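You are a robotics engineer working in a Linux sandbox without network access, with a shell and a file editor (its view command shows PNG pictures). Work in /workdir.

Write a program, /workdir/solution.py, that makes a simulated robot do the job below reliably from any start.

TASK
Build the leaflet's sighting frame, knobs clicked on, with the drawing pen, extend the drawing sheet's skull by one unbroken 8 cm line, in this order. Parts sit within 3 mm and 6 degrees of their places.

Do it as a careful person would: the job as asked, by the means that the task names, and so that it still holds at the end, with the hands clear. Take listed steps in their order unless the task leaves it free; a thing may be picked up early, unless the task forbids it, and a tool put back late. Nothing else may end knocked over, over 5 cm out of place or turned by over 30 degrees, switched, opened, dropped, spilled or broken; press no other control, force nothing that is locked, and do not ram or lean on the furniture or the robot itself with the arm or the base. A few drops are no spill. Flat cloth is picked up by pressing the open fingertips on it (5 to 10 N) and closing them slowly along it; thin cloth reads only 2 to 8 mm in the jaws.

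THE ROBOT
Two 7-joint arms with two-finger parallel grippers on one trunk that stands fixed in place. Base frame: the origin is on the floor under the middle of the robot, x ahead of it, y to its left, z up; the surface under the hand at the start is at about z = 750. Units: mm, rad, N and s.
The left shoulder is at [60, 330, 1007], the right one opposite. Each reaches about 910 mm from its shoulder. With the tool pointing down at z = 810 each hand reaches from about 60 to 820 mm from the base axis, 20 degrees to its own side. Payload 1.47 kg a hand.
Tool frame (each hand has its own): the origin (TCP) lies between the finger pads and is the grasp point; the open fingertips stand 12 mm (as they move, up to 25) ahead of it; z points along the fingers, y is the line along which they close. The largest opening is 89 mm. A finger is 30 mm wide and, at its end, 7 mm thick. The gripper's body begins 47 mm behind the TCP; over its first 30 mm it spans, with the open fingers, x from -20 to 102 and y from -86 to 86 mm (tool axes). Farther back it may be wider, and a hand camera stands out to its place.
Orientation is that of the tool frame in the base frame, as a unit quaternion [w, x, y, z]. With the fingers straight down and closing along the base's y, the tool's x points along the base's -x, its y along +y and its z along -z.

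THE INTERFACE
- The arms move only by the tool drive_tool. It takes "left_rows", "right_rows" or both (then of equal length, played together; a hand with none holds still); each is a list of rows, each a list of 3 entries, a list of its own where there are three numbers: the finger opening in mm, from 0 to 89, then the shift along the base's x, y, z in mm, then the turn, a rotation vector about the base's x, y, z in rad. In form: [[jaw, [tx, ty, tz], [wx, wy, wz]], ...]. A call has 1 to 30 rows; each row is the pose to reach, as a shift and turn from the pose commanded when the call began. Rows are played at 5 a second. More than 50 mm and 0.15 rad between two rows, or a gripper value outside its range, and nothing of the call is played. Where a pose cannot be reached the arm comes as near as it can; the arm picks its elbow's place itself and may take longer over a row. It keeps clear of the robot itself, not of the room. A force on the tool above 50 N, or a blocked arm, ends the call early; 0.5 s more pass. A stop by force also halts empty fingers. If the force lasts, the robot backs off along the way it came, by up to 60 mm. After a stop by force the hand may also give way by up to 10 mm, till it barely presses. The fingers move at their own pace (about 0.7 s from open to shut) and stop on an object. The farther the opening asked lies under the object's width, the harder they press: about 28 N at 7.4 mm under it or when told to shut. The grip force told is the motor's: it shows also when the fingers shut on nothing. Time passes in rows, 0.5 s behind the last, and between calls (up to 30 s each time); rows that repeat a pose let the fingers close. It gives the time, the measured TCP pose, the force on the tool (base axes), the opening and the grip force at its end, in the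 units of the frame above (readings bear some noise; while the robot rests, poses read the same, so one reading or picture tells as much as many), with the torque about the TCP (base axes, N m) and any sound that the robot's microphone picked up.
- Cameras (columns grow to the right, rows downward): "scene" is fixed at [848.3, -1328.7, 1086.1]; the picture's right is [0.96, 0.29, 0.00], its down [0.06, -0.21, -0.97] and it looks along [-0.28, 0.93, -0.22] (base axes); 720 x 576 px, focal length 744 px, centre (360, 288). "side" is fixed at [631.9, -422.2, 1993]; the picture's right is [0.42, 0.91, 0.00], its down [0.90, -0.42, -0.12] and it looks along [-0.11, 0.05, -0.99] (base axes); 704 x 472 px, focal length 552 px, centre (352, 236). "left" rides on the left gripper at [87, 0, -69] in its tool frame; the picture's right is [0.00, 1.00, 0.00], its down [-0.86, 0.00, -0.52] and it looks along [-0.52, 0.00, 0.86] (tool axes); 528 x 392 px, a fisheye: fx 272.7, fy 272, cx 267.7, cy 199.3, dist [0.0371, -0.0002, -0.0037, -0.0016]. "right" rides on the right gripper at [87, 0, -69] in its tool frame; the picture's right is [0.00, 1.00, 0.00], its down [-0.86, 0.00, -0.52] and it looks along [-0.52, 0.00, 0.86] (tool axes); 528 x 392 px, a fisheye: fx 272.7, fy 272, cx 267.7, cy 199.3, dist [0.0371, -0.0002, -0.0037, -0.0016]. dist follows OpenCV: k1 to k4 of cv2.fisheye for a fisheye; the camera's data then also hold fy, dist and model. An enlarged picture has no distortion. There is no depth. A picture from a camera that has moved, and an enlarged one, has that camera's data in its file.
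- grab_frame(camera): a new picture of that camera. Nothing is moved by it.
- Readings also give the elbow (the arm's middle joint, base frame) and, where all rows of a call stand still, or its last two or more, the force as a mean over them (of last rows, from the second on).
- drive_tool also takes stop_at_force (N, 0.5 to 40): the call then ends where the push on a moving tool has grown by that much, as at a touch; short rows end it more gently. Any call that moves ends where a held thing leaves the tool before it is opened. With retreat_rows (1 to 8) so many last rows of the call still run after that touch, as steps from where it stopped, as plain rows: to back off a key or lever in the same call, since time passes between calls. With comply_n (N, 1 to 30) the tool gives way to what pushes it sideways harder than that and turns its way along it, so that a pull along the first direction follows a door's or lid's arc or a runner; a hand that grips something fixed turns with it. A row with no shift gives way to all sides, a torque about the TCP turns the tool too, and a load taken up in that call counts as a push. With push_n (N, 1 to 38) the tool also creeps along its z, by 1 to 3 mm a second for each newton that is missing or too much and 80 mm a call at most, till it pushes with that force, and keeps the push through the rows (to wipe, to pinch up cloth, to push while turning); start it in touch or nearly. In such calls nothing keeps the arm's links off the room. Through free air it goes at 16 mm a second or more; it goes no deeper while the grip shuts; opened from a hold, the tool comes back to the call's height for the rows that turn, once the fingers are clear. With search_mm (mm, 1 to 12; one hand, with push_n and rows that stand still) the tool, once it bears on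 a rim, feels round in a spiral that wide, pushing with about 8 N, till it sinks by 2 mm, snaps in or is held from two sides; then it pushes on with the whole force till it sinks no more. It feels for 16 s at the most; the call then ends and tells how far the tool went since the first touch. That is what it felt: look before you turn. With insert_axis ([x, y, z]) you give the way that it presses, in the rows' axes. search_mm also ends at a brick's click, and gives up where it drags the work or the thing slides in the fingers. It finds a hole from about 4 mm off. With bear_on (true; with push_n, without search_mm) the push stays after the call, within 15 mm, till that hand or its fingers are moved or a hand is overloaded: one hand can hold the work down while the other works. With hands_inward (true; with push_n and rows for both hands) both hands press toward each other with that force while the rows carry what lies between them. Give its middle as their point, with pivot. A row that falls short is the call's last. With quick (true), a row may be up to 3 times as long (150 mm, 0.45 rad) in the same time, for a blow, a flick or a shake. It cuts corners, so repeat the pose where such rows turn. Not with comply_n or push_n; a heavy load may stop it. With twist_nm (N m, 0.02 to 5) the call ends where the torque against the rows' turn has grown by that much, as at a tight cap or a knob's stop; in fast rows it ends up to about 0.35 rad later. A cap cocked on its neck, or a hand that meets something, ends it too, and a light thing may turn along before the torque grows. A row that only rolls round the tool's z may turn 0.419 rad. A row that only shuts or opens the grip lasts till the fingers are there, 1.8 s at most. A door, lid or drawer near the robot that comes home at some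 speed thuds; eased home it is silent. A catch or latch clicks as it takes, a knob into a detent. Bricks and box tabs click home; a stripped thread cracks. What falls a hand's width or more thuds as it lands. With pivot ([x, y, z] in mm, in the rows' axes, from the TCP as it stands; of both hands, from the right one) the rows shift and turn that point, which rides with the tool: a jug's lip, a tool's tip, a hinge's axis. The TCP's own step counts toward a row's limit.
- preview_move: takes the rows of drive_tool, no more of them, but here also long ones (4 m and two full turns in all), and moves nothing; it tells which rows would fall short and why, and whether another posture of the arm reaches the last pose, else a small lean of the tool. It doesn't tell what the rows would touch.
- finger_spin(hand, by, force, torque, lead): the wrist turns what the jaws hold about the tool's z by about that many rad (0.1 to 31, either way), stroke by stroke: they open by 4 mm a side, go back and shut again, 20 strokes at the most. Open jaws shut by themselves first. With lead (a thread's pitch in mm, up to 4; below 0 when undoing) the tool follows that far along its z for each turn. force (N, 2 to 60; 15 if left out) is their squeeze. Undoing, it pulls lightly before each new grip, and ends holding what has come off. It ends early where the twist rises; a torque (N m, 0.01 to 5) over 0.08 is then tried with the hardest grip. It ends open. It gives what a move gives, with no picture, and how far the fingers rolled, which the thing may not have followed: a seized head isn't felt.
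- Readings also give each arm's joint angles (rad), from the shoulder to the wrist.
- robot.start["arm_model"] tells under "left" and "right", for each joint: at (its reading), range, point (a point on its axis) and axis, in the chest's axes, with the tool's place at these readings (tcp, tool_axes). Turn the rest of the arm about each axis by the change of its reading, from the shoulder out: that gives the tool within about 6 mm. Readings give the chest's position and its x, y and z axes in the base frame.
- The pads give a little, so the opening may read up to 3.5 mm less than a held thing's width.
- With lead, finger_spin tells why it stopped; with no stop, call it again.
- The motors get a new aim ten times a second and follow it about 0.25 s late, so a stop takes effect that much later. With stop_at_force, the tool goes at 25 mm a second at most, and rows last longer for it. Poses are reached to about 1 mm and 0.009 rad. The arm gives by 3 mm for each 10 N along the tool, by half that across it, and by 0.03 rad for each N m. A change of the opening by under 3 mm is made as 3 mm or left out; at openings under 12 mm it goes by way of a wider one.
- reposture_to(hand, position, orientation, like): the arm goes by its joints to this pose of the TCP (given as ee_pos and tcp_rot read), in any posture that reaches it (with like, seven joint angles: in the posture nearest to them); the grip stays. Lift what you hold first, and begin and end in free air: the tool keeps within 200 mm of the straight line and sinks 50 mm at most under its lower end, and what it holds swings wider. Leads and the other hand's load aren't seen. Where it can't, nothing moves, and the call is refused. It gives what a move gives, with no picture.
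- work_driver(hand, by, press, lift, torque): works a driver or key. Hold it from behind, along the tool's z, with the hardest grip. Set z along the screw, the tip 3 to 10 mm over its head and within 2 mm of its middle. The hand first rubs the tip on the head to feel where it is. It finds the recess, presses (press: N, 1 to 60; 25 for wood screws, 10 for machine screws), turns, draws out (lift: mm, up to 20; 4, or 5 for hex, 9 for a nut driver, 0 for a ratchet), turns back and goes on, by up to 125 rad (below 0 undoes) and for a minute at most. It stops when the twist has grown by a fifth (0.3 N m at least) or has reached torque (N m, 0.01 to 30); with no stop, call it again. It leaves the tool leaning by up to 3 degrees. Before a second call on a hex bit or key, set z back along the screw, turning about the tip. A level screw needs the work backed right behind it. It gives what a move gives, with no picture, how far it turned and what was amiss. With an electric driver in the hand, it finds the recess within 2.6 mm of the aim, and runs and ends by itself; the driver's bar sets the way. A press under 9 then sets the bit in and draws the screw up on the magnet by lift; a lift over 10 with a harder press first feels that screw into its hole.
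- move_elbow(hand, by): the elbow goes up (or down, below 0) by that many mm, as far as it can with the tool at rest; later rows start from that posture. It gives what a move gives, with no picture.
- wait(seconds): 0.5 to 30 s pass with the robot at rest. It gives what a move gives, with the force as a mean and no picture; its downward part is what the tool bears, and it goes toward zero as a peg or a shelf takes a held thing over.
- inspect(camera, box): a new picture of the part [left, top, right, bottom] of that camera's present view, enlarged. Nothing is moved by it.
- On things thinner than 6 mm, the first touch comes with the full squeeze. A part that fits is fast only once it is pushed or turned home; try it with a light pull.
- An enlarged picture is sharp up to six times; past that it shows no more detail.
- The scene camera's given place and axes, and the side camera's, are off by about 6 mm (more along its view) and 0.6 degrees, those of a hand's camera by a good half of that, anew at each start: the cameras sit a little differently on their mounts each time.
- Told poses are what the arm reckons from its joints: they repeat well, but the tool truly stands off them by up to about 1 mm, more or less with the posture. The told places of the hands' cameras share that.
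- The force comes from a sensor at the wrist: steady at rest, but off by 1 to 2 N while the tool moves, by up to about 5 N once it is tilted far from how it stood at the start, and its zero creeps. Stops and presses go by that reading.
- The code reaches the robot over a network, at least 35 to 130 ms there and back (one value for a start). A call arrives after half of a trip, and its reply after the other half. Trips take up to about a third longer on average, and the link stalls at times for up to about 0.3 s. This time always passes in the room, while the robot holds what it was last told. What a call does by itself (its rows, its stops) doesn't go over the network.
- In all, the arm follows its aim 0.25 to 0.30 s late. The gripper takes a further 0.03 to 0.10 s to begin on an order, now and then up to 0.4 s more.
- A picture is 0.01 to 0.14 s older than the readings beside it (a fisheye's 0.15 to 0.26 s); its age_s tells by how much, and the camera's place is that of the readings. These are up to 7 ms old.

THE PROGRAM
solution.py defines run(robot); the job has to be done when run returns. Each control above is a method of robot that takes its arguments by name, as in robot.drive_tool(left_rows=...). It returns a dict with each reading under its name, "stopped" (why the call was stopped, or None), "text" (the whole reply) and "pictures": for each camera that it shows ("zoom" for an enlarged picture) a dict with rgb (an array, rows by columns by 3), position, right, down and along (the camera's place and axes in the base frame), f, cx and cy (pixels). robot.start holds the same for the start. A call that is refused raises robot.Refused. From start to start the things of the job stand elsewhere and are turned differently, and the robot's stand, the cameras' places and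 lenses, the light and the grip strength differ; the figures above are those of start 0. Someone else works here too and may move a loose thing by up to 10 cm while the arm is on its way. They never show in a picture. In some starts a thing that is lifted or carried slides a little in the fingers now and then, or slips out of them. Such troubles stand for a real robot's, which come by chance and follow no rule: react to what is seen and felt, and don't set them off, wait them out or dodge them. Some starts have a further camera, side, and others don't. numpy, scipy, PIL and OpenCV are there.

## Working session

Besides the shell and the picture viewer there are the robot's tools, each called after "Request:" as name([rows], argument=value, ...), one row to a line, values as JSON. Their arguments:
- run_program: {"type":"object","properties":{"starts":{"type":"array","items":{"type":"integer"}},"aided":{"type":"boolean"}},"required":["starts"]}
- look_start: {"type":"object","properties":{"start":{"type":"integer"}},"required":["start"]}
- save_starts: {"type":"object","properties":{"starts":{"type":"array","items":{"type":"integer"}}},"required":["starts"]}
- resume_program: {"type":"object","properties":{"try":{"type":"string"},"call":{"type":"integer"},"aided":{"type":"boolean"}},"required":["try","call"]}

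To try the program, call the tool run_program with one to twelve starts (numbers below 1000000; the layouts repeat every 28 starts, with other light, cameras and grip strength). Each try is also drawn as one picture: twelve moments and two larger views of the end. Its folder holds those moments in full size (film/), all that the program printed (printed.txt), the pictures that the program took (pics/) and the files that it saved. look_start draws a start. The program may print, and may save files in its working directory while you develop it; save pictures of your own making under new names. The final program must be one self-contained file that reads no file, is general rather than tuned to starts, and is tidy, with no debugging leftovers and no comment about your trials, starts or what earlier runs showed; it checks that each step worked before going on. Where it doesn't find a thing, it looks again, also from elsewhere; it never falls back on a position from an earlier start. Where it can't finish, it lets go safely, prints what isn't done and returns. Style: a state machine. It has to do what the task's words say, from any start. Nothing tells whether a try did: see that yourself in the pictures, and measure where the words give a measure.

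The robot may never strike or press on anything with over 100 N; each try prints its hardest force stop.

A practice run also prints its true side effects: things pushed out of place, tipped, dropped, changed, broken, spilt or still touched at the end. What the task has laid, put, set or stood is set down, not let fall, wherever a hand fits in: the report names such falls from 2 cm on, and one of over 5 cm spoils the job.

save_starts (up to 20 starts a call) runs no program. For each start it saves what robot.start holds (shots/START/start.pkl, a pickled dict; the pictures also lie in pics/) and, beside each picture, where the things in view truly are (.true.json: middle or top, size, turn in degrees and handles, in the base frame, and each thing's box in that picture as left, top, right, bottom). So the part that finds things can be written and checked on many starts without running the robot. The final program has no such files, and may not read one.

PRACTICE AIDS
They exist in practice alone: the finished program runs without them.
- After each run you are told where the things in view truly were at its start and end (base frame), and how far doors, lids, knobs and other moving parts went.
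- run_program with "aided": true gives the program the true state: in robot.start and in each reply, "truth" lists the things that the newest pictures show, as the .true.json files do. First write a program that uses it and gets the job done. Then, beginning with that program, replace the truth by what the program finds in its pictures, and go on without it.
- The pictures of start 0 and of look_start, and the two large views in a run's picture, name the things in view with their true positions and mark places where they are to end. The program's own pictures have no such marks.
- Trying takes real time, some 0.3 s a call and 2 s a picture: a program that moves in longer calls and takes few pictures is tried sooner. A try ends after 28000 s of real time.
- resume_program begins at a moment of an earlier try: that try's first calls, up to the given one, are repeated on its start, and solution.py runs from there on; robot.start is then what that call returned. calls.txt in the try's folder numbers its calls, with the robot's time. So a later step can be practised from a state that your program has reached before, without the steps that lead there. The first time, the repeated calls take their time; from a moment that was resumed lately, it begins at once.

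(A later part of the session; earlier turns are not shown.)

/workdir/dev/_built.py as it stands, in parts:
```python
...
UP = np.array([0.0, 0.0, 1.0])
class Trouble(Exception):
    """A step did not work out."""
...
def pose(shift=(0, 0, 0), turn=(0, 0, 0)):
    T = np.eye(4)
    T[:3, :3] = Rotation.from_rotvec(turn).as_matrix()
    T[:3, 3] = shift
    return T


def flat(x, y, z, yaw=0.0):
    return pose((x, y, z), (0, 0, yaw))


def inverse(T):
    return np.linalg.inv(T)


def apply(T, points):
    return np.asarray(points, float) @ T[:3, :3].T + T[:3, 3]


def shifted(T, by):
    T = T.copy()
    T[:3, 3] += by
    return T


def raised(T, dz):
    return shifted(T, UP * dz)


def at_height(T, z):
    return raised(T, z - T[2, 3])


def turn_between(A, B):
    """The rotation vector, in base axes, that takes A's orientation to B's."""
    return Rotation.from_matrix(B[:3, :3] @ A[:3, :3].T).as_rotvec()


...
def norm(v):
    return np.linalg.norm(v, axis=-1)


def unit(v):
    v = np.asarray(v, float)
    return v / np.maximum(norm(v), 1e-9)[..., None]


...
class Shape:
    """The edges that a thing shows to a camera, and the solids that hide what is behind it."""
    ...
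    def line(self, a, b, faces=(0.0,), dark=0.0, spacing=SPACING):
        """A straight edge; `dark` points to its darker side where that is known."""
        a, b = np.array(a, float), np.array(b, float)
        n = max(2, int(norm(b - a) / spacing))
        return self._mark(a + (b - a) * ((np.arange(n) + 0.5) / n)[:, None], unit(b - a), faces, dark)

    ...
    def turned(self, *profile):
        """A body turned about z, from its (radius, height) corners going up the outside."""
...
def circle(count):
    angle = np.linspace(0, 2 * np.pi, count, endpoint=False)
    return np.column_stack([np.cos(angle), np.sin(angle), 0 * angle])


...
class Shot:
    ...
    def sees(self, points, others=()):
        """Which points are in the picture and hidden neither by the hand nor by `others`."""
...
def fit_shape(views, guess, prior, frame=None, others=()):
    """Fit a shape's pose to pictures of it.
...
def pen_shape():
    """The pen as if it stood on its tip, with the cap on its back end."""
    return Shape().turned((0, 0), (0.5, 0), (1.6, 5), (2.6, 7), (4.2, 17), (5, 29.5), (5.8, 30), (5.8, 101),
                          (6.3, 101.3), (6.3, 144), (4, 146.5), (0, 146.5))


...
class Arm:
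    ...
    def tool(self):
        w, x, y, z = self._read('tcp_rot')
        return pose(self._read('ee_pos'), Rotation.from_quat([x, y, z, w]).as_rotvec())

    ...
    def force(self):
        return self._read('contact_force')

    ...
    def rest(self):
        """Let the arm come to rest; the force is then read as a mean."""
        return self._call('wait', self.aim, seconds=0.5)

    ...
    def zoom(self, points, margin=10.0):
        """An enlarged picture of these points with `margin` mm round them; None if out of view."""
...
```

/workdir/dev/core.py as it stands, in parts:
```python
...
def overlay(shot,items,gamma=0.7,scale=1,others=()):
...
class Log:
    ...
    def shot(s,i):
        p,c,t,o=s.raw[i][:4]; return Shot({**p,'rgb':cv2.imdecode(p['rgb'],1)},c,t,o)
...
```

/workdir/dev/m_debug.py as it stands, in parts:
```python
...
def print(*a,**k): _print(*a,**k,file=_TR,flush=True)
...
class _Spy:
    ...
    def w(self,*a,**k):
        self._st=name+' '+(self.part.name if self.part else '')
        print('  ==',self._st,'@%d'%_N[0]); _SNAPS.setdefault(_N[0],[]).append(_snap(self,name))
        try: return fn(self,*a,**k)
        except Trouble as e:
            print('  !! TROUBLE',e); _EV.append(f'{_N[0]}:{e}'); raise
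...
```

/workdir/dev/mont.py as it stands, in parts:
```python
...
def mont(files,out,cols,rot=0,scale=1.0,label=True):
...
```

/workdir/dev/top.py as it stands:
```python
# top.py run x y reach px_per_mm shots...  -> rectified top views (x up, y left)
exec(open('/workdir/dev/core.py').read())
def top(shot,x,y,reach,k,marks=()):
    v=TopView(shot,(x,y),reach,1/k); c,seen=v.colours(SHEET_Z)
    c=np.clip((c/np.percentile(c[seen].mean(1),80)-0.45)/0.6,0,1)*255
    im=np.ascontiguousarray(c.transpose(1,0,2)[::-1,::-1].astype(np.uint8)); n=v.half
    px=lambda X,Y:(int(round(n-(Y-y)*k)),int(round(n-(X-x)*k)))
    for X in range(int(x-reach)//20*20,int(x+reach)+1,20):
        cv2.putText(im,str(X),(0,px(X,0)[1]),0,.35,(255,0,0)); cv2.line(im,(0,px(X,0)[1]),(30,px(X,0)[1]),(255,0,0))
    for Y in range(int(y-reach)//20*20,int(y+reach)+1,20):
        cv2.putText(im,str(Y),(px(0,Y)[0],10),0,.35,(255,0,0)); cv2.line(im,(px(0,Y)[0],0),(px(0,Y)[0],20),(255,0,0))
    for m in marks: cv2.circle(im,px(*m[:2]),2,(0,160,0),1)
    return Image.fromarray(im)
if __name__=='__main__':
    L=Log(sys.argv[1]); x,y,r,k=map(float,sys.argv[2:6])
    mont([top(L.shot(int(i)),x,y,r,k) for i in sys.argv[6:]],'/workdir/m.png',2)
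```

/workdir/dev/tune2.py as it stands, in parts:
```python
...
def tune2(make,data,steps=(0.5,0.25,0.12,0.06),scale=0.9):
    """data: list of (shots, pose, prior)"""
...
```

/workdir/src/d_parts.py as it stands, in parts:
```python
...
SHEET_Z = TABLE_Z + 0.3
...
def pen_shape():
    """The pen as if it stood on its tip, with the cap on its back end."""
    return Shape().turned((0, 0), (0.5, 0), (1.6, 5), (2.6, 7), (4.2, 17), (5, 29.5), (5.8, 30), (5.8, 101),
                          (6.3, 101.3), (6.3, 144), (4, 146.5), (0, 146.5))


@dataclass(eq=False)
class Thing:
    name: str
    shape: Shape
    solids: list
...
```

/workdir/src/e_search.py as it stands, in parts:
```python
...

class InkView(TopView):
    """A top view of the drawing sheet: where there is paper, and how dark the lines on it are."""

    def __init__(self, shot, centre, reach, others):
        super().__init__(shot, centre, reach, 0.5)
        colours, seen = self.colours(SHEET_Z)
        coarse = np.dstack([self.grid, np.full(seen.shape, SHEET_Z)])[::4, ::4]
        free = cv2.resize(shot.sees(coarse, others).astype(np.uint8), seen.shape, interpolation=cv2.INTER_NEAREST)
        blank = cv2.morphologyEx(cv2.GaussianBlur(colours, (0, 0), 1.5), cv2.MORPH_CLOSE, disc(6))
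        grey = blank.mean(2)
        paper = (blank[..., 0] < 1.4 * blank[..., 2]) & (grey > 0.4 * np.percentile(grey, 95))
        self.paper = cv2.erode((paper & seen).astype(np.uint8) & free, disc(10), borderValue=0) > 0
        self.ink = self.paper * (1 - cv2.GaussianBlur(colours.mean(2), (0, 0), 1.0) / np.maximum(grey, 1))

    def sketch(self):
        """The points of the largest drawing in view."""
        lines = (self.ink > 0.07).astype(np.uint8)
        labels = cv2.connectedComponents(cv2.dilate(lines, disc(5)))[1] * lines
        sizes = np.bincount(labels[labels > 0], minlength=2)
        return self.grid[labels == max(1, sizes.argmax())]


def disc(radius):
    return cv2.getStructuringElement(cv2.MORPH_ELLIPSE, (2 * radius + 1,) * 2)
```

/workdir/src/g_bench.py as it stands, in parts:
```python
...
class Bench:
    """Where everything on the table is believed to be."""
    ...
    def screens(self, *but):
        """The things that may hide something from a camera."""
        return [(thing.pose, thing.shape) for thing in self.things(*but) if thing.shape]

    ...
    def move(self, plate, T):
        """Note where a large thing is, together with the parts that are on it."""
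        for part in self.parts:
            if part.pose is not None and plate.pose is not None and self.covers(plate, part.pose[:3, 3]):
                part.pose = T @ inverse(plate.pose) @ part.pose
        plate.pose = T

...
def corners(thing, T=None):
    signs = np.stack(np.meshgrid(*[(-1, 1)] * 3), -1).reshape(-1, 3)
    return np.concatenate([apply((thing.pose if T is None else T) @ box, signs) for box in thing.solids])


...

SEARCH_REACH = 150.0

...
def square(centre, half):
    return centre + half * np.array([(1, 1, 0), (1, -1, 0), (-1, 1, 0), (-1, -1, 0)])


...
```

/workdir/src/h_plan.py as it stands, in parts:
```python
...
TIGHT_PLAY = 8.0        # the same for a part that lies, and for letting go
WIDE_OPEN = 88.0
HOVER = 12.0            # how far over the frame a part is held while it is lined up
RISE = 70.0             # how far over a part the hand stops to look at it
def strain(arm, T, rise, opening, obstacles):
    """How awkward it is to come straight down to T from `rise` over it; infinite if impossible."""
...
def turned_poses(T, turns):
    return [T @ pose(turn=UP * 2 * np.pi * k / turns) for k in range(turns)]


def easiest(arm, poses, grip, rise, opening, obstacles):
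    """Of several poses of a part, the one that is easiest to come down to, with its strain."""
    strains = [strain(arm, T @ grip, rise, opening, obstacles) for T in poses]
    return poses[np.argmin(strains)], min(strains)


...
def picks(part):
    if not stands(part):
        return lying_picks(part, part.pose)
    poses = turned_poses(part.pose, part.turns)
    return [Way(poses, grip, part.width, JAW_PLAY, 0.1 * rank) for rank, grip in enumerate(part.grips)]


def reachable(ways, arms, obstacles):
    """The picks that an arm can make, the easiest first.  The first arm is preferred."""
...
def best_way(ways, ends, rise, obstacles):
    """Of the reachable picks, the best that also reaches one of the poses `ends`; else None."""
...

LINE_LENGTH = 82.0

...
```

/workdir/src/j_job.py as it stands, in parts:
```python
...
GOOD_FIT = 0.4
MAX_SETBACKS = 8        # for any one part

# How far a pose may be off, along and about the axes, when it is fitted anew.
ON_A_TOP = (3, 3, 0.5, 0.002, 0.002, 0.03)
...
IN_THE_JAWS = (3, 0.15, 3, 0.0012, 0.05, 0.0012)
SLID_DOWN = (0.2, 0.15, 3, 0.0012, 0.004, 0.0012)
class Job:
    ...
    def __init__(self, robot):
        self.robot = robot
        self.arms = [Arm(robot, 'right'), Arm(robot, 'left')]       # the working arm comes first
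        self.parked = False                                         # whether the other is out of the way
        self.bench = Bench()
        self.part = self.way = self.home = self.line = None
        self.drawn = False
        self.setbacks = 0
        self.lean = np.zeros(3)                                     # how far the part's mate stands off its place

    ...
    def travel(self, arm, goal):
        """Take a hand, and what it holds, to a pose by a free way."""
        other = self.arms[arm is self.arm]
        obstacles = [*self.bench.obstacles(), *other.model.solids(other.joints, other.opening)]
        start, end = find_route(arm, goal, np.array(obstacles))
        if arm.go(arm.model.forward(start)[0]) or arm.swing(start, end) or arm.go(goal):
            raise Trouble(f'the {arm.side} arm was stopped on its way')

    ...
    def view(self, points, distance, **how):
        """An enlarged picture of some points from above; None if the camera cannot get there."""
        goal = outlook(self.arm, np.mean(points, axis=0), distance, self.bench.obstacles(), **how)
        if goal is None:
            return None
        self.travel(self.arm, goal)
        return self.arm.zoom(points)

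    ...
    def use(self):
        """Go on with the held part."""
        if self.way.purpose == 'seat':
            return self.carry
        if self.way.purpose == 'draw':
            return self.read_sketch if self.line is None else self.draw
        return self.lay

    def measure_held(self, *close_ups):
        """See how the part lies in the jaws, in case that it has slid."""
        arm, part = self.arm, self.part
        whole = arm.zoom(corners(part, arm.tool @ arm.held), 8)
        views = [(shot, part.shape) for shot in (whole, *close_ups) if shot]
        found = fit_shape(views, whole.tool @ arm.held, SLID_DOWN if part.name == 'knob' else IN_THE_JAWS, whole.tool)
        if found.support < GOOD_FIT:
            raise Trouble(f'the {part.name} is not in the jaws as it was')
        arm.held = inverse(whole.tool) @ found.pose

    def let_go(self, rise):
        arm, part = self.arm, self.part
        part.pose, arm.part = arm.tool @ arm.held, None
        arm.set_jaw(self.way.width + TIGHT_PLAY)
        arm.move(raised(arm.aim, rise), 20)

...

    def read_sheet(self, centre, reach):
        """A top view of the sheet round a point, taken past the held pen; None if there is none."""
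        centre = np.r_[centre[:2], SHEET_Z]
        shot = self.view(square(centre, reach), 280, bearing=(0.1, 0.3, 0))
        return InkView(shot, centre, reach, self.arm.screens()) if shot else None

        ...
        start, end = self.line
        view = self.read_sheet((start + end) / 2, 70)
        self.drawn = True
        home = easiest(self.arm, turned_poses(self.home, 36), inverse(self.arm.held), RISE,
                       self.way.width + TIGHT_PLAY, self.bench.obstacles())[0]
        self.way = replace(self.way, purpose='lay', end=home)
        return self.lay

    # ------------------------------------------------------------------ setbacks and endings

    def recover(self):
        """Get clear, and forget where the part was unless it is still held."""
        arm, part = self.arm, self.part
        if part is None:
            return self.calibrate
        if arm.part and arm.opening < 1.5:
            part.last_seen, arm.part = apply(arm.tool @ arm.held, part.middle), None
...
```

View /workdir/m.png

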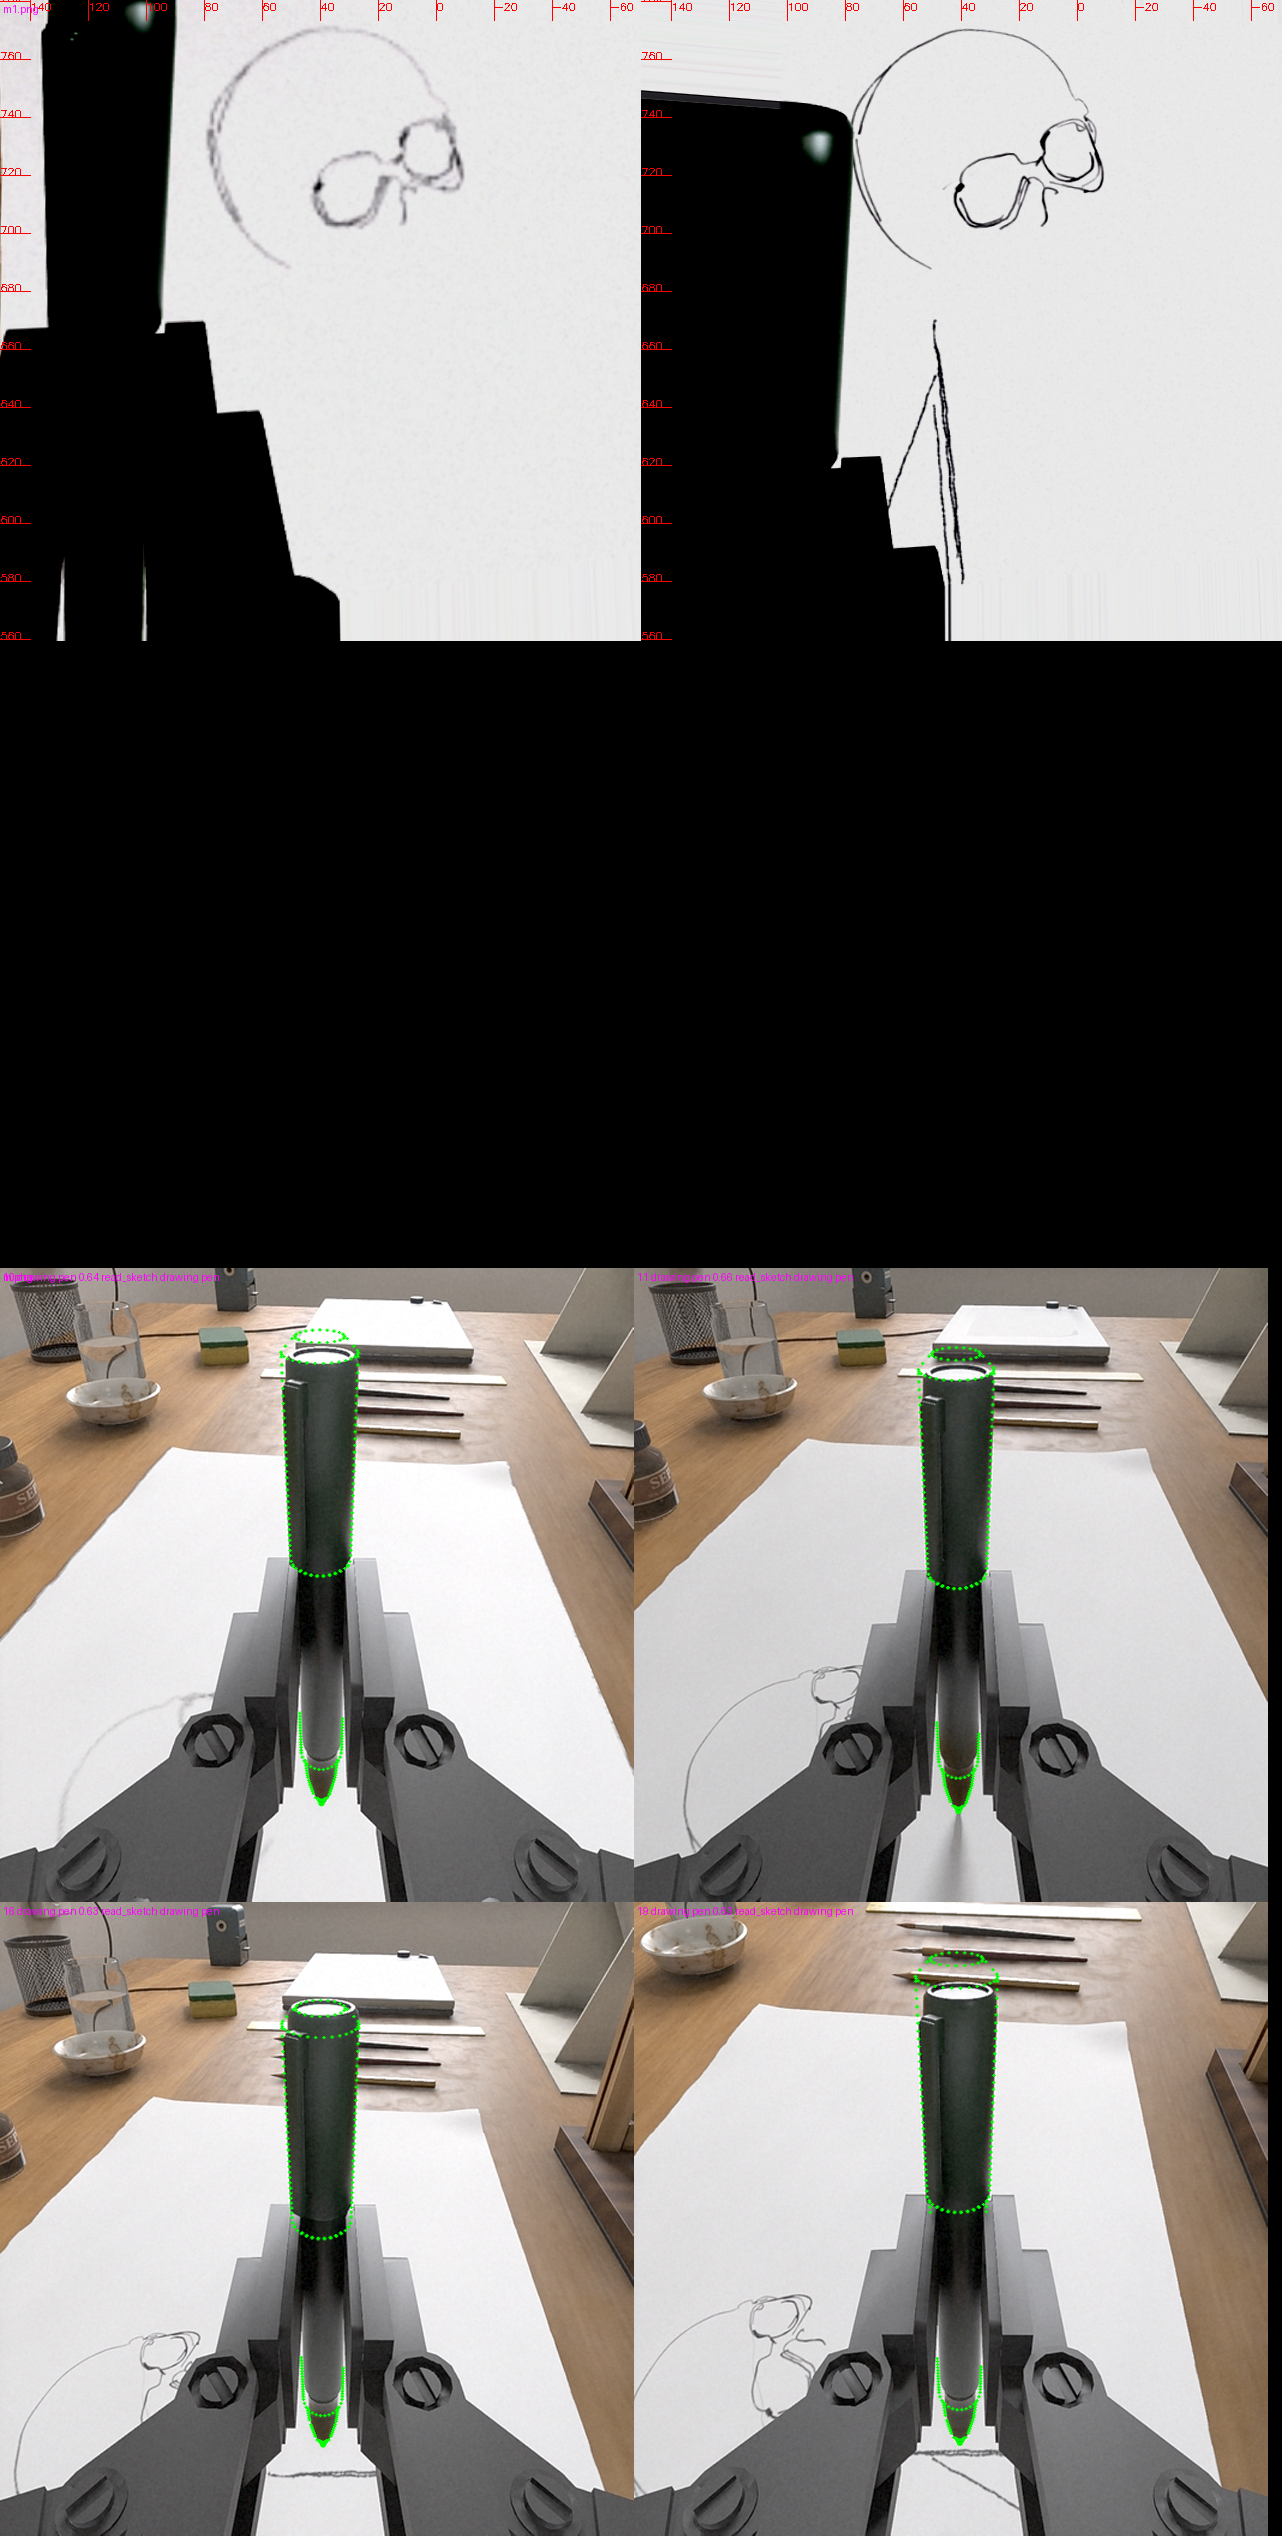

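```bash
cd /workdir && export OMP_NUM_THREADS=1 OPENBLAS_NUM_THREADS=1
cat dev/tune2.py; python - <<'E'
exec(open('/workdir/dev/top.py').read().split("if __name__")[0])
L=Log('025')
a=top(L.shot(24),630,50,45,7)
s=L.shot(8); held=pose((-84.2,0,20.0),(0,np.pi/2,0))
b=overlay(s,[(s.tool@held,pen_shape(),(0,255,0))],.6,2.4).crop((480,0,1000,1267)).resize((260,633))
c=overlay(L.shot(4),[(L.fits[8]['pose'],pen_shape(),(0,255,0))],.6,1.2)
mont([a,b,c],'/workdir/m.png',3)
E
```

```text
exec(open('/workdir/dev/core.py').read())
import inspect as I
D=lambda f:{k:float(v.default) for k,v in I.signature(f).parameters.items()}
def tune2(make,data,steps=(0.5,0.25,0.12,0.06),scale=0.9):
    """data: list of (shots, pose, prior)"""
    p=D(make)
    def refit(p): return [fit_shape([(sh,make(**p)) for sh in d[0]],d[1],d[2]) for d in data]
    def quick(p,fits):
        shape=make(**p); tot=0
        for d,f in zip(data,fits):
            pr=np.maximum(np.array(d[2],float),1e-5)
            E=EdgeProfiles([(sh,shape) for sh in d[0]],f.pose,f.pose,pr*0.1,())
            if E.count<8: continue
            m=np.zeros((1,6))
            for it in range(3):
                t,w=E.match(m,2.5); w=w[0]; A=(E.slope.T*w)@E.slope*0.2+np.diag(pr**-2.)
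                m=np.linalg.solve(A,0.2*(w*t[0])@E.slope)[None]
            tot+=E.match(m,2.0)[1].mean()
        return tot/len(data)
    for st in steps:
        fits=refit(p); best=quick(p,fits)
        for rep in range(3):
            for k in p:
                for sg in (1,-1):
                    while True:
                        q=dict(p); q[k]+=sg*st; v=quick(q,fits)
                        if v>best+5e-4: p,best=q,v
                        else: break
    fits=refit(p)
    print({k:round(v,2) for k,v in p.items()},[float(round(f.support,2)) for f in fits])
    print('  off',[(inverse(d[1])@f.pose)[:3,3].round(1).tolist() for d,f in zip(data,fits)])
    return p,[overlay(d[0][0],[(f.pose,make(**p),(0,255,0))],0.7,scale) for d,f in zip(data,fits)]
```

View /workdir/m.png

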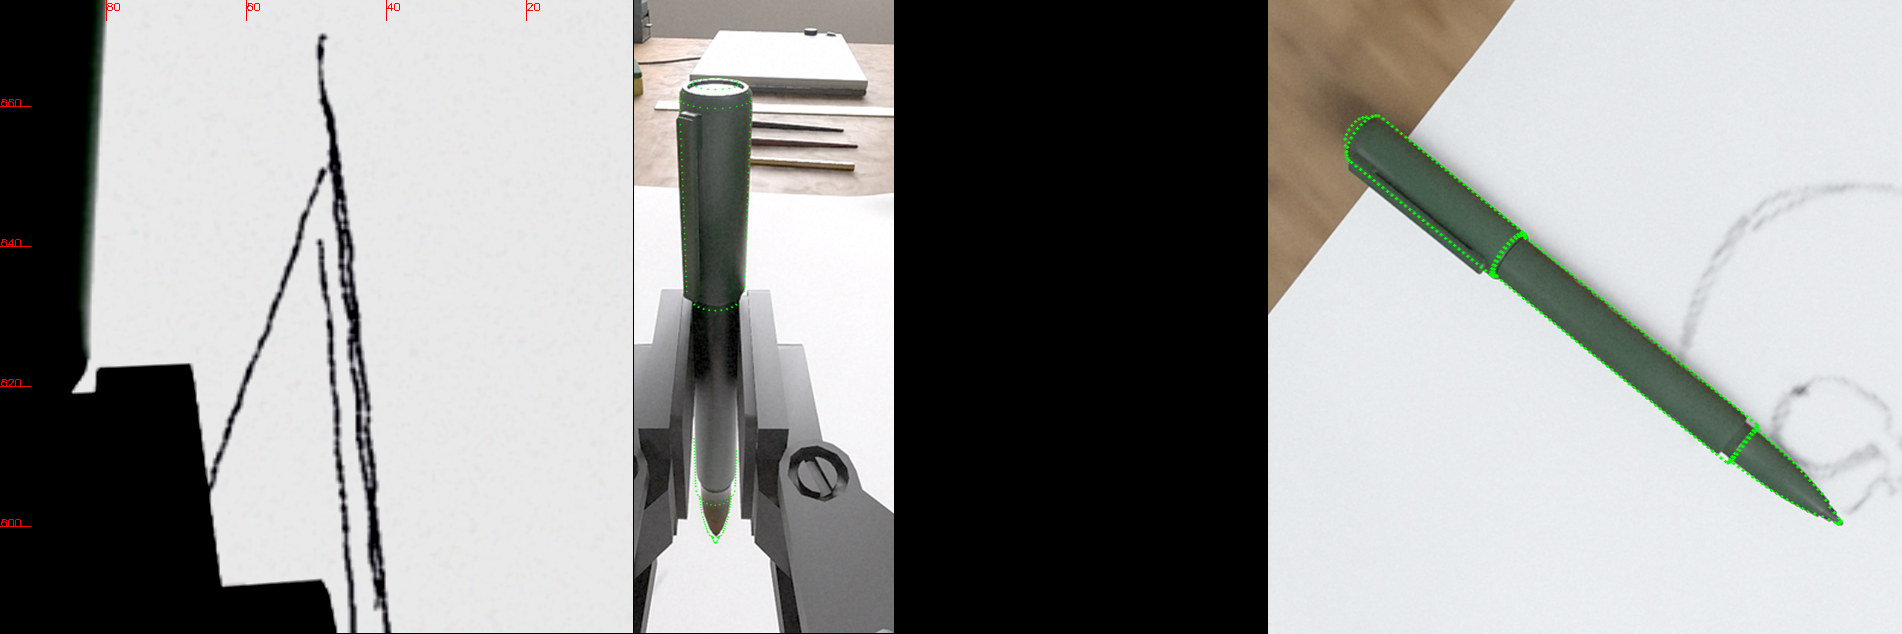

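```bash
cd /workdir && export OMP_NUM_THREADS=1 OPENBLAS_NUM_THREADS=1; cat > /tmp/t1.py <<'E'
exec(open('/workdir/dev/tune2.py').read())
def make(r1=1.5,z1=5,r2=3.3,z2=14,r3=4.5,z3=29.5,r4=5.2,z4=33.5,r5=5.7,r6=5.8,z6=101.3,r7=6.3,r8=6.3,z8=144.5,r9=5,z9=146):
    return Shape().turned((0,0),(0.4,0),(r1,z1),(r2,z2),(r3,z3),(r4,z3+.2),(r4,z4),(r5,60),(r6,z6),(r7,z6+.2),(r8,z8),(r9,z9),(0,z9))
data=[]
for run,ids in (('021',(24,27,29)),('025',(7,9))):
    L=Log(run)
    for i in ids:
        f=L.fits[i]; print(run,i,f['name'],f['support'],f['shots'])
        data.append(([L.shot(k) for k in f['shots']],f['pose'],(.5,.5,1,.005,.005,.0001)))
for k in (8,14):
    s=L.shot(k); data.append(([s],s.tool@pose((-84.2,0,20.0),(0,np.pi/2,0)),(.7,.2,.1,.001,.01,.0001)))
p,ims=tune2(make,data,scale=1.2)
mont([ims[1],ims[4],ims[5]],'/workdir/m.png',3)
E
time python /tmp/t1.py
```

```text
021 24 drawing pen 0.7425495657306771 [7]
021 27 drawing pen 0.682080215139299 [7, 10]
021 29 drawing pen 0.7504948004978556 [11]
025 7 drawing pen 0.6638682580376156 [1, 4]
025 9 drawing pen 0.6950578237460936 [5]
{'r1': 2.12, 'z1': 5.5, 'r2': 3.8, 'z2': 13.5, 'r3': 5.13, 'z3': 31.25, 'r4': 5.2, 'z4': 33.0, 'r5': 5.82, 'r6': 6.18, 'z6': 102.3, 'r7': 6.3, 'r8': 6.67, 'z8': 144.5, 'r9': 5.0, 'z9': 146.5} [0.85, 0.76, 0.85, 0.73, 0.78, 0.81, 0.82]
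  off [[0.2, -0.1, -0.2], [0.3, -0.1, -0.6], [0.3, -0.0, -0.4], [-0.1, -0.0, -0.6], [0.5, -0.1, -1.0], [-1.8, 0.0, -0.0], [-1.5, 0.0, 0.0]]
real	0m19.414s
user	0m18.765s
sys	0m0.644s
```

View /workdir/m.png

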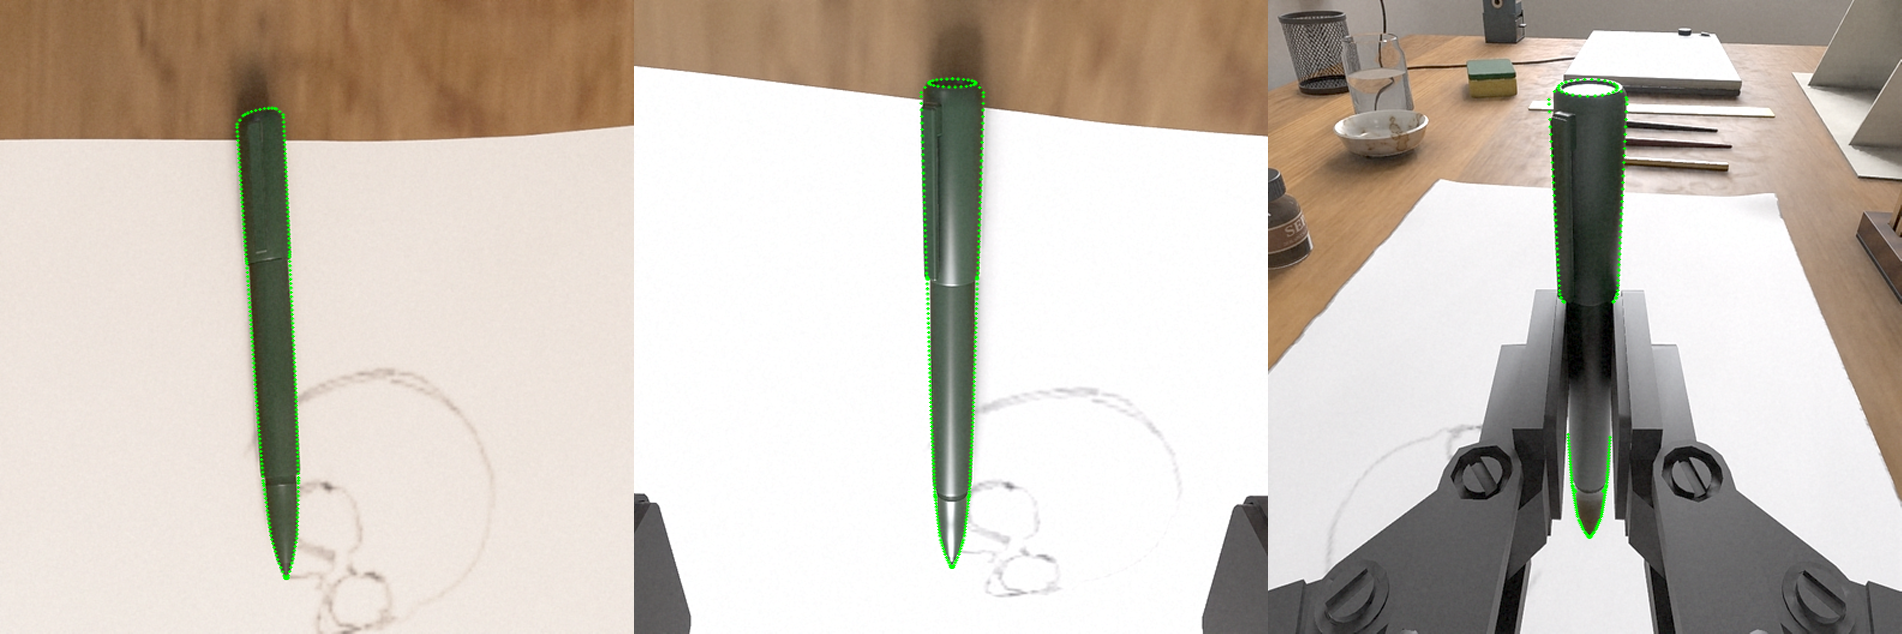

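```bash
cd /workdir && export OMP_NUM_THREADS=1 OPENBLAS_NUM_THREADS=1; cp -r src old/src_025; python - <<'E'
import re
def sub(p,a,b,new):
    s=open(p).read(); i=s.index(a); j=s.index(b,i) if b else len(s)
    open(p,'w').write(s[:i]+new+s[j:])
sub('src/d_parts.py','    return Shape().turned((0, 0), (0.5, 0)','\n\n\n@dataclass','''    return Shape().turned((0, 0), (0.4, 0), (2.1, 5.5), (3.8, 13.5), (5.1, 31.5), (5.8, 60), (5.95, 102),
                          (6.4, 102.2), (6.55, 144.5), (5, 146.5), (0, 146.5))''')
sub('src/e_search.py','class InkView','def disc','''class InkView(TopView):
    """A top view of the drawing sheet: where there is paper, and how dark the lines on it are."""

    def __init__(self, shot, centre, reach, others):
        super().__init__(shot, centre, reach, 0.4)
        colours, seen = self.colours(SHEET_Z)
        coarse = np.dstack([self.grid, np.full(seen.shape, SHEET_Z)])[::4, ::4]
        free = cv2.resize(shot.sees(coarse, others).astype(np.uint8), seen.shape, interpolation=cv2.INTER_NEAREST)
        seen = cv2.erode(free & seen, disc(15), borderValue=0) > 0
        blank = cv2.medianBlur(colours.astype(np.uint8), 31).astype(np.float32)
        grey = blank.mean(2)
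        white = (blank[..., 0] < 1.4 * blank[..., 2]) & (grey > 0.5 * np.percentile(grey, 95))
        self.paper = seen & (cv2.erode(white.astype(np.uint8), disc(15)) > 0)
        self.no_paper = seen & ~self.paper
        self.ink = self.paper * (1 - cv2.GaussianBlur(colours.mean(2), (0, 0), 1.0) / np.maximum(grey, 1))

    def at(self, image, points):
        """The values of one of the view's images at points of the sheet; 0 outside the view."""
        cells = ((points[..., :2] - self.grid[0, 0]) / self.cell).astype(np.float32)
        return cv2.remap(image.astype(np.float32), cells, None, cv2.INTER_LINEAR)

    def sketch(self):
        """The points of the largest drawing in view."""
        grain = np.median(np.abs(self.ink[self.paper])) if self.paper.any() else 0
        labels = cv2.connectedComponents((self.ink > max(0.03, 6 * grain)).astype(np.uint8))[1]
        lines = ((np.bincount(labels.ravel()) > 25)[labels] & (labels > 0)).astype(np.uint8)
        labels = cv2.connectedComponents(cv2.dilate(lines, disc(15)))[1] * lines
        sizes = np.bincount(labels[labels > 0], minlength=2)
        points = self.grid[labels == max(1, sizes.argmax())]
        return np.column_stack([points, np.full(len(points), SHEET_Z)])

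    def shows_line(self, start, end):
        """Whether the ink runs without a gap between two points; None if too much is hidden."""
        band = strip(start, end, 3, 4)
        in_view = self.at(self.paper, band).min(1) > 0.5
        return bool(np.all(self.at(self.ink, band).max(1)[in_view] > 0.1)) if in_view.mean() > 0.9 else None


def strip(start, end, spare, half_width):
    """A grid of points along a line, row by row across it, but for `spare` mm at either end."""
    along = unit(end - start)
    middle = start + np.arange(spare, norm(end - start) - spare, 0.3)[:, None] * along
    return middle[:, None] + np.arange(-half_width, half_width, 0.2)[:, None] * np.cross(UP, along)


def loose_end(sketch):
    """The point where a stroke of a sketch ends in the open, and its heading there."""
    def openness(point):
        near = (sketch - point)[norm(sketch - point) < 18, :2]
        return norm(near.mean(0)) - 3 * np.sqrt(np.linalg.eigvalsh(np.cov(near.T, bias=True))[0])

    end = max(sketch[::2], key=openness)
    return end, unit(end - sketch[norm(sketch - end) < 12].mean(0))


''')
sub('src/h_plan.py','LINE_LENGTH = 82.0',None,'''LINE_LENGTH = 82.5      # with a little to spare, and 1 mm of it on the sketch


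def writing_poses(T, point):
    """The pen, which lies as in the pose T, stood upright on a point and turned all ways."""
    axis = T[:3, 2]
    stood = pose(turn=unit(np.cross(axis, UP)) * np.arccos(axis[2])) @ shifted(T, -T[:3, 3])
    return [flat(*point, yaw) @ stood for yaw in np.arange(24) * np.pi / 12]


def plan_pen_way(bench, arms, home, drawn):
    """A grip on the pen that can write with it, or once that is done put it back at `home`."""
    pen, obstacles = bench.pen, bench.obstacles(bench.pen)
    ways = reachable(picks(pen), arms, obstacles)
    if drawn:
        return best_way(ways, turned_poses(home, 36), RISE, obstacles)
    way = best_way(ways, writing_poses(pen.pose, np.r_[home[:2, 3], SHEET_Z]), 30, obstacles)
    return way and replace(way, purpose='draw')


def plan_lines(sketch, view):
    """Lines that carry on a sketch's loose end over blank paper, the least bent first."""
    end, heading = loose_end(sketch)
    start, lines = end - heading, []
    for bend in sorted(np.arange(-1.2, 1.21, 0.2), key=abs):
        finish = start + apply(pose(turn=UP * bend), LINE_LENGTH * heading)
        crosses = norm(strip(start, finish, 8, 0.2)[::5, :1] - sketch[::4]).min() < 3
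        if not crosses and not view.at(view.no_paper, strip(start, finish, -8, 8)).any():
            lines.append((start, finish))
    return lines


def plan_stroke(arm, lying_pose, lines, obstacles):
    """The best of the lines and the pen's pose at its start; None if none can be drawn.

    The pen is drawn nearly along the jaws' closing line: across it, it would swivel in the pads.
    """
    grip, best, least = inverse(arm.held), None, np.inf
    for rank, (start, end) in enumerate(lines):
        for T in writing_poses(lying_pose, start):
            askew = abs((T @ grip)[:3, 2] @ unit(end - start))
            cost = 0.2 * rank + askew
            if askew < 0.4 and cost < least:
                cost += sum(strain(arm, shifted(T, way) @ grip, 30, arm.opening, obstacles) for way in (0, end - start))
                if cost < least:
                    best, least = ((start, end), T), cost
    return best


''')
s=open('src/h_plan.py').read()
s=s.replace("HOVER = 12.0  ","HOVER = 22.0  ")
s=s.replace('''            askew = abs((T @ grip)[:3, 2] @ unit(end - start))
''','''            askew = norm(np.cross((T @ grip)[:3, 1], unit(end - start)))
''')
open('src/h_plan.py','w').write(s)

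sub('src/g_bench.py','SEARCH_REACH = 150.0','SEARCH_REACH = 150.0','''def slid_poses(part, tool, T):
    """Where a part that was held in the pose T may have slid and swung to, with how far that is."""
    closing, pads = tool[:3, 1], apply(tool, (0, 0, 12))
    down = closing * closing[2] - UP
    torque = np.cross(apply(T, part.middle) - pads, down) @ closing
    swings = np.sign(torque) * np.array([0, 0.1, 0.2, 0.32, 0.45] if abs(torque) > 8 else [0])
    return [(shifted(pose(pads, swing * closing) @ shifted(T, -pads), slide * down), slide + 40 * abs(swing))
            for swing in swings for slide in (0, 5, 10, 15, 20)]


''')
sub('src/j_job.py','    def measure_held','    def let_go','''    def measure_held(self, close_up=None):
        """See how the part lies in the jaws, in case that it has slid."""
        arm, part = self.arm, self.part
        whole = arm.zoom(corners(part, arm.tool @ arm.held), 15)
        views, prior = [(whole, part.shape)], SLID_DOWN if part.name == 'knob' else IN_THE_JAWS
        fits = [(fit_shape(views, T, prior, whole.tool), far)
                for T, far in slid_poses(part, whole.tool, whole.tool @ arm.held)]
        found = max(fits, key=lambda fit: fit[0].support - 0.002 * fit[1])[0]
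        if close_up:
            found = fit_shape([*views, (close_up, part.shape)], found.pose, prior, whole.tool)
        if found.support < GOOD_FIT:
            raise Trouble(f'the {part.name} is not in the jaws as it was')
        arm.held = inverse(whole.tool) @ found.pose

''')
sub('src/j_job.py','    def read_sheet','    # ------------------------------------------------------------------ setbacks','''    def read_sheet(self, centre, reach, side=1):
        """A top view of the sheet round a point, taken past the held pen; None if there is none."""
        centre = np.r_[centre[:2], SHEET_Z]
        shot = self.view(square(centre, reach), 270, bearing=(0.15, 0.4 * side, 0))
        return InkView(shot, centre, reach, self.arm.screens()) if shot else None

    def read_sketch(self):
        """Find the sketch round the pen's place, and the lines that could extend it."""
        for offset, side in product([0 * UP, *140 * circle(6)], (1, -1)):
            wide = self.read_sheet(self.home[:3, 3] + offset, 130, side)
            sketch = wide.sketch() if wide else ()
            close = self.read_sheet(sketch.mean(0), 70, side) if len(sketch) > 500 else None
            sketch = close.sketch() if close else ()
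            self.lines = plan_lines(sketch, wide) if len(sketch) > 500 else []
            if self.lines:
                return self.draw
        raise Trouble('the sketch was not found')

    def draw(self):
        """Stand the pen on the sketch and draw the line in one stroke."""
        arm = self.arm
        stroke = plan_stroke(arm, self.way.starts[0], self.lines, self.bench.obstacles())
        if stroke is None:
            raise Trouble('the pen cannot be brought to the sketch')
        (start, end), T = stroke
        self.travel(arm, raised(T @ inverse(arm.held), 30))
        self.measure_held()
        goal = T @ inverse(arm.held)
        arm.move(raised(goal, 8), 10)
        arm.rest()
        unloaded = arm.force[2]
        arm.move(raised(goal, -8), 1, stop_at_force=2)
        goal = at_height(goal, arm.tool[2, 3] - PEN_PRESS)
        arm.move(goal)
        arm.rest()
        if arm.force[2] - unloaded < 1.5:
            raise Trouble('the pen does not bear on the paper')
        self.lines = [(start, end)]
        arm.move(shifted(goal, end - start), 1)
        arm.move(raised(arm.aim, 30), 6)
        return self.check_line

    def check_line(self):
        """See that the line has no gap; else it is gone over again."""
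        (start, end), = self.lines
        views = (self.read_sheet((start + end) / 2, 55, side) for side in (1, -1))
        verdicts = (view.shows_line(start, end) for view in views if view)
        if next((verdict for verdict in verdicts if verdict is not None), True) is False:
            raise Trouble('the line has a gap')
        self.drawn = True
        home = easiest(self.arm, turned_poses(self.home, 36), inverse(self.arm.held), RISE,
                       self.way.width + TIGHT_PLAY, self.bench.obstacles())[0]
        self.way = replace(self.way, purpose='lay', end=home)
        return self.lay

''')
s=open('src/j_job.py').read()
s=s.replace("self.part = self.way = self.home = self.line = None\n","self.part = self.way = self.home = None\n        self.lines = []                                             # where the pen's line may go\n")
s=s.replace("return self.read_sketch if self.line is None else self.draw","return self.draw if self.lines else self.read_sketch")
s=s.replace("MAX_SETBACKS = 8        # for any one part\n","MAX_SETBACKS = 8        # for any one part\nPEN_PRESS = 2.3         # how far under the paper the pen is aimed, which gives about 3.5 N\n")
open('src/j_job.py','w').write(s)
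E
cat > /tmp/t2.py <<'E'
exec(open('/workdir/dev/top.py').read().split("if __name__")[0])
import time
ims=[]
for run,i,c,r in (('021',12,(754,-89),120),('021',15,(770,-80),70),('025',7,(715,25),120),('025',24,(715,25),70)):
    L=Log(run); s=L.shot(i); held=pose((-84.2 if run=='025' else -62,0,21.0),(0,np.pi/2,0)); t=time.time()
    v=InkView(s,np.r_[c,750],r,[(s.tool@held,pen_shape())]); sk=v.sketch(); e,h=loose_end(sk); ls=plan_lines(sk,v)
    print(run,i,len(sk),e,h,len(ls),np.median(np.abs(v.ink[v.paper])).round(4),round(time.time()-t,1))
    im=np.dstack([255-np.clip(v.ink*1500,0,255)]*3); im[~v.paper]=(90,90,90); im[v.no_paper]=(200,120,60)
    cell=lambda p:tuple(int(x) for x in np.rint((p[:2]-v.grid[0,0])/v.cell))
    for p in sk: im[cell(p)[::-1]]=(255,0,0)
    im=np.ascontiguousarray(im.astype(np.uint8)); cv2.line(im,cell(ls[0][0]),cell(ls[0][1]),(0,160,0))
    ims.append(Image.fromarray(im).resize((450,450)))
print(v.shows_line(np.array([660,49,750.]),np.array([650,48,750.])))
mont(ims,'/workdir/m.png',4)
L=Log('023')
for i,f in enumerate(L.fits[:52]):
    if f['state'].startswith('align') and f['name']==f['state'][6:] and len(f['shots'])==2 and f['frame'] is not None and f['prior'][1]==.15:
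        part=next(p for p in Bench().parts if p.name==f['name']); w=L.shot(f['shots'][0]); t=time.time()
        fits=[(fit_shape([(w,part.shape)],T,f['prior'],w.tool),far) for T,far in slid_poses(part,w.tool,f['guess'])]
        b=max(fits,key=lambda x:x[0].support-.002*x[1]); d=inverse(w.tool)@b[0].pose@inverse(f['guess'])@w.tool
        print(f['name'],np.array([x.support for x,_ in fits]).round(2)[:12],b[1],d[:3,3].round(1),(1000*turn_between(np.eye(4),d)).round(),round(time.time()-t,1))
E
python /tmp/t2.py
```

```text
021 12 7501 [740.8 -49.8 750.3] [-0.481 -0.877 -0.   ] 10 0.0055 2.1
021 15 5296 [774.  -27.2 750.3] [-0.944 -0.329  0.   ] 10 0.0038 1.2
025 7 6155 [688.2  51.  750.3] [-0.525 -0.851 -0.   ] 11 0.0022 1.5
025 24 4604 [740.2  73.  750.3] [-0.993  0.114  0.   ] 4 0.0018 0.9
True
post [0.75 0.75 0.55 0.55 0.5 ] 0.0 [ 0.7  0.1 -0.1] [ 2. -2. -0.] 0.2
post [0.74 0.74 0.56 0.55 0.52] 0.0 [ 0.6  0.  -0.1] [-2.  4.  0.] 0.2
bottom rail [0.65 0.62 0.6  0.61 0.5  0.65 0.61 0.61 0.6  0.45 0.58 0.59] 0.0 [0.2 0.  2. ] [ 1.  1. -4.] 0.8
grid pane [0.53 0.53 0.53 0.42 0.43 0.53 0.53 0.53 0.42 0.38 0.53 0.45] 0.0 [ 0.5 -0.1  0.8] [1. 0. 1.] 1.1
top rail [0.82 0.82 0.82 0.82 0.81] 0.0 [-0.1  0.   0.5] [-0.  4. -1.] 0.2
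knob [0.65 0.65 0.16 0.2  0.27] 0.0 [ 0.7 -0.1 -0.2] [ 0.  6. -0.] 0.1
knob [0.45 0.46 0.19 0.16 0.18] 0.0 [ 0.6 -0.1 -0.8] [-0.  6.  0.] 0.1
sight rod [0.6  0.62 0.8  0.8  0.81] 10.0 [ 1.   0.  15.7] [ -1. -22.  -0.] 0.1
```

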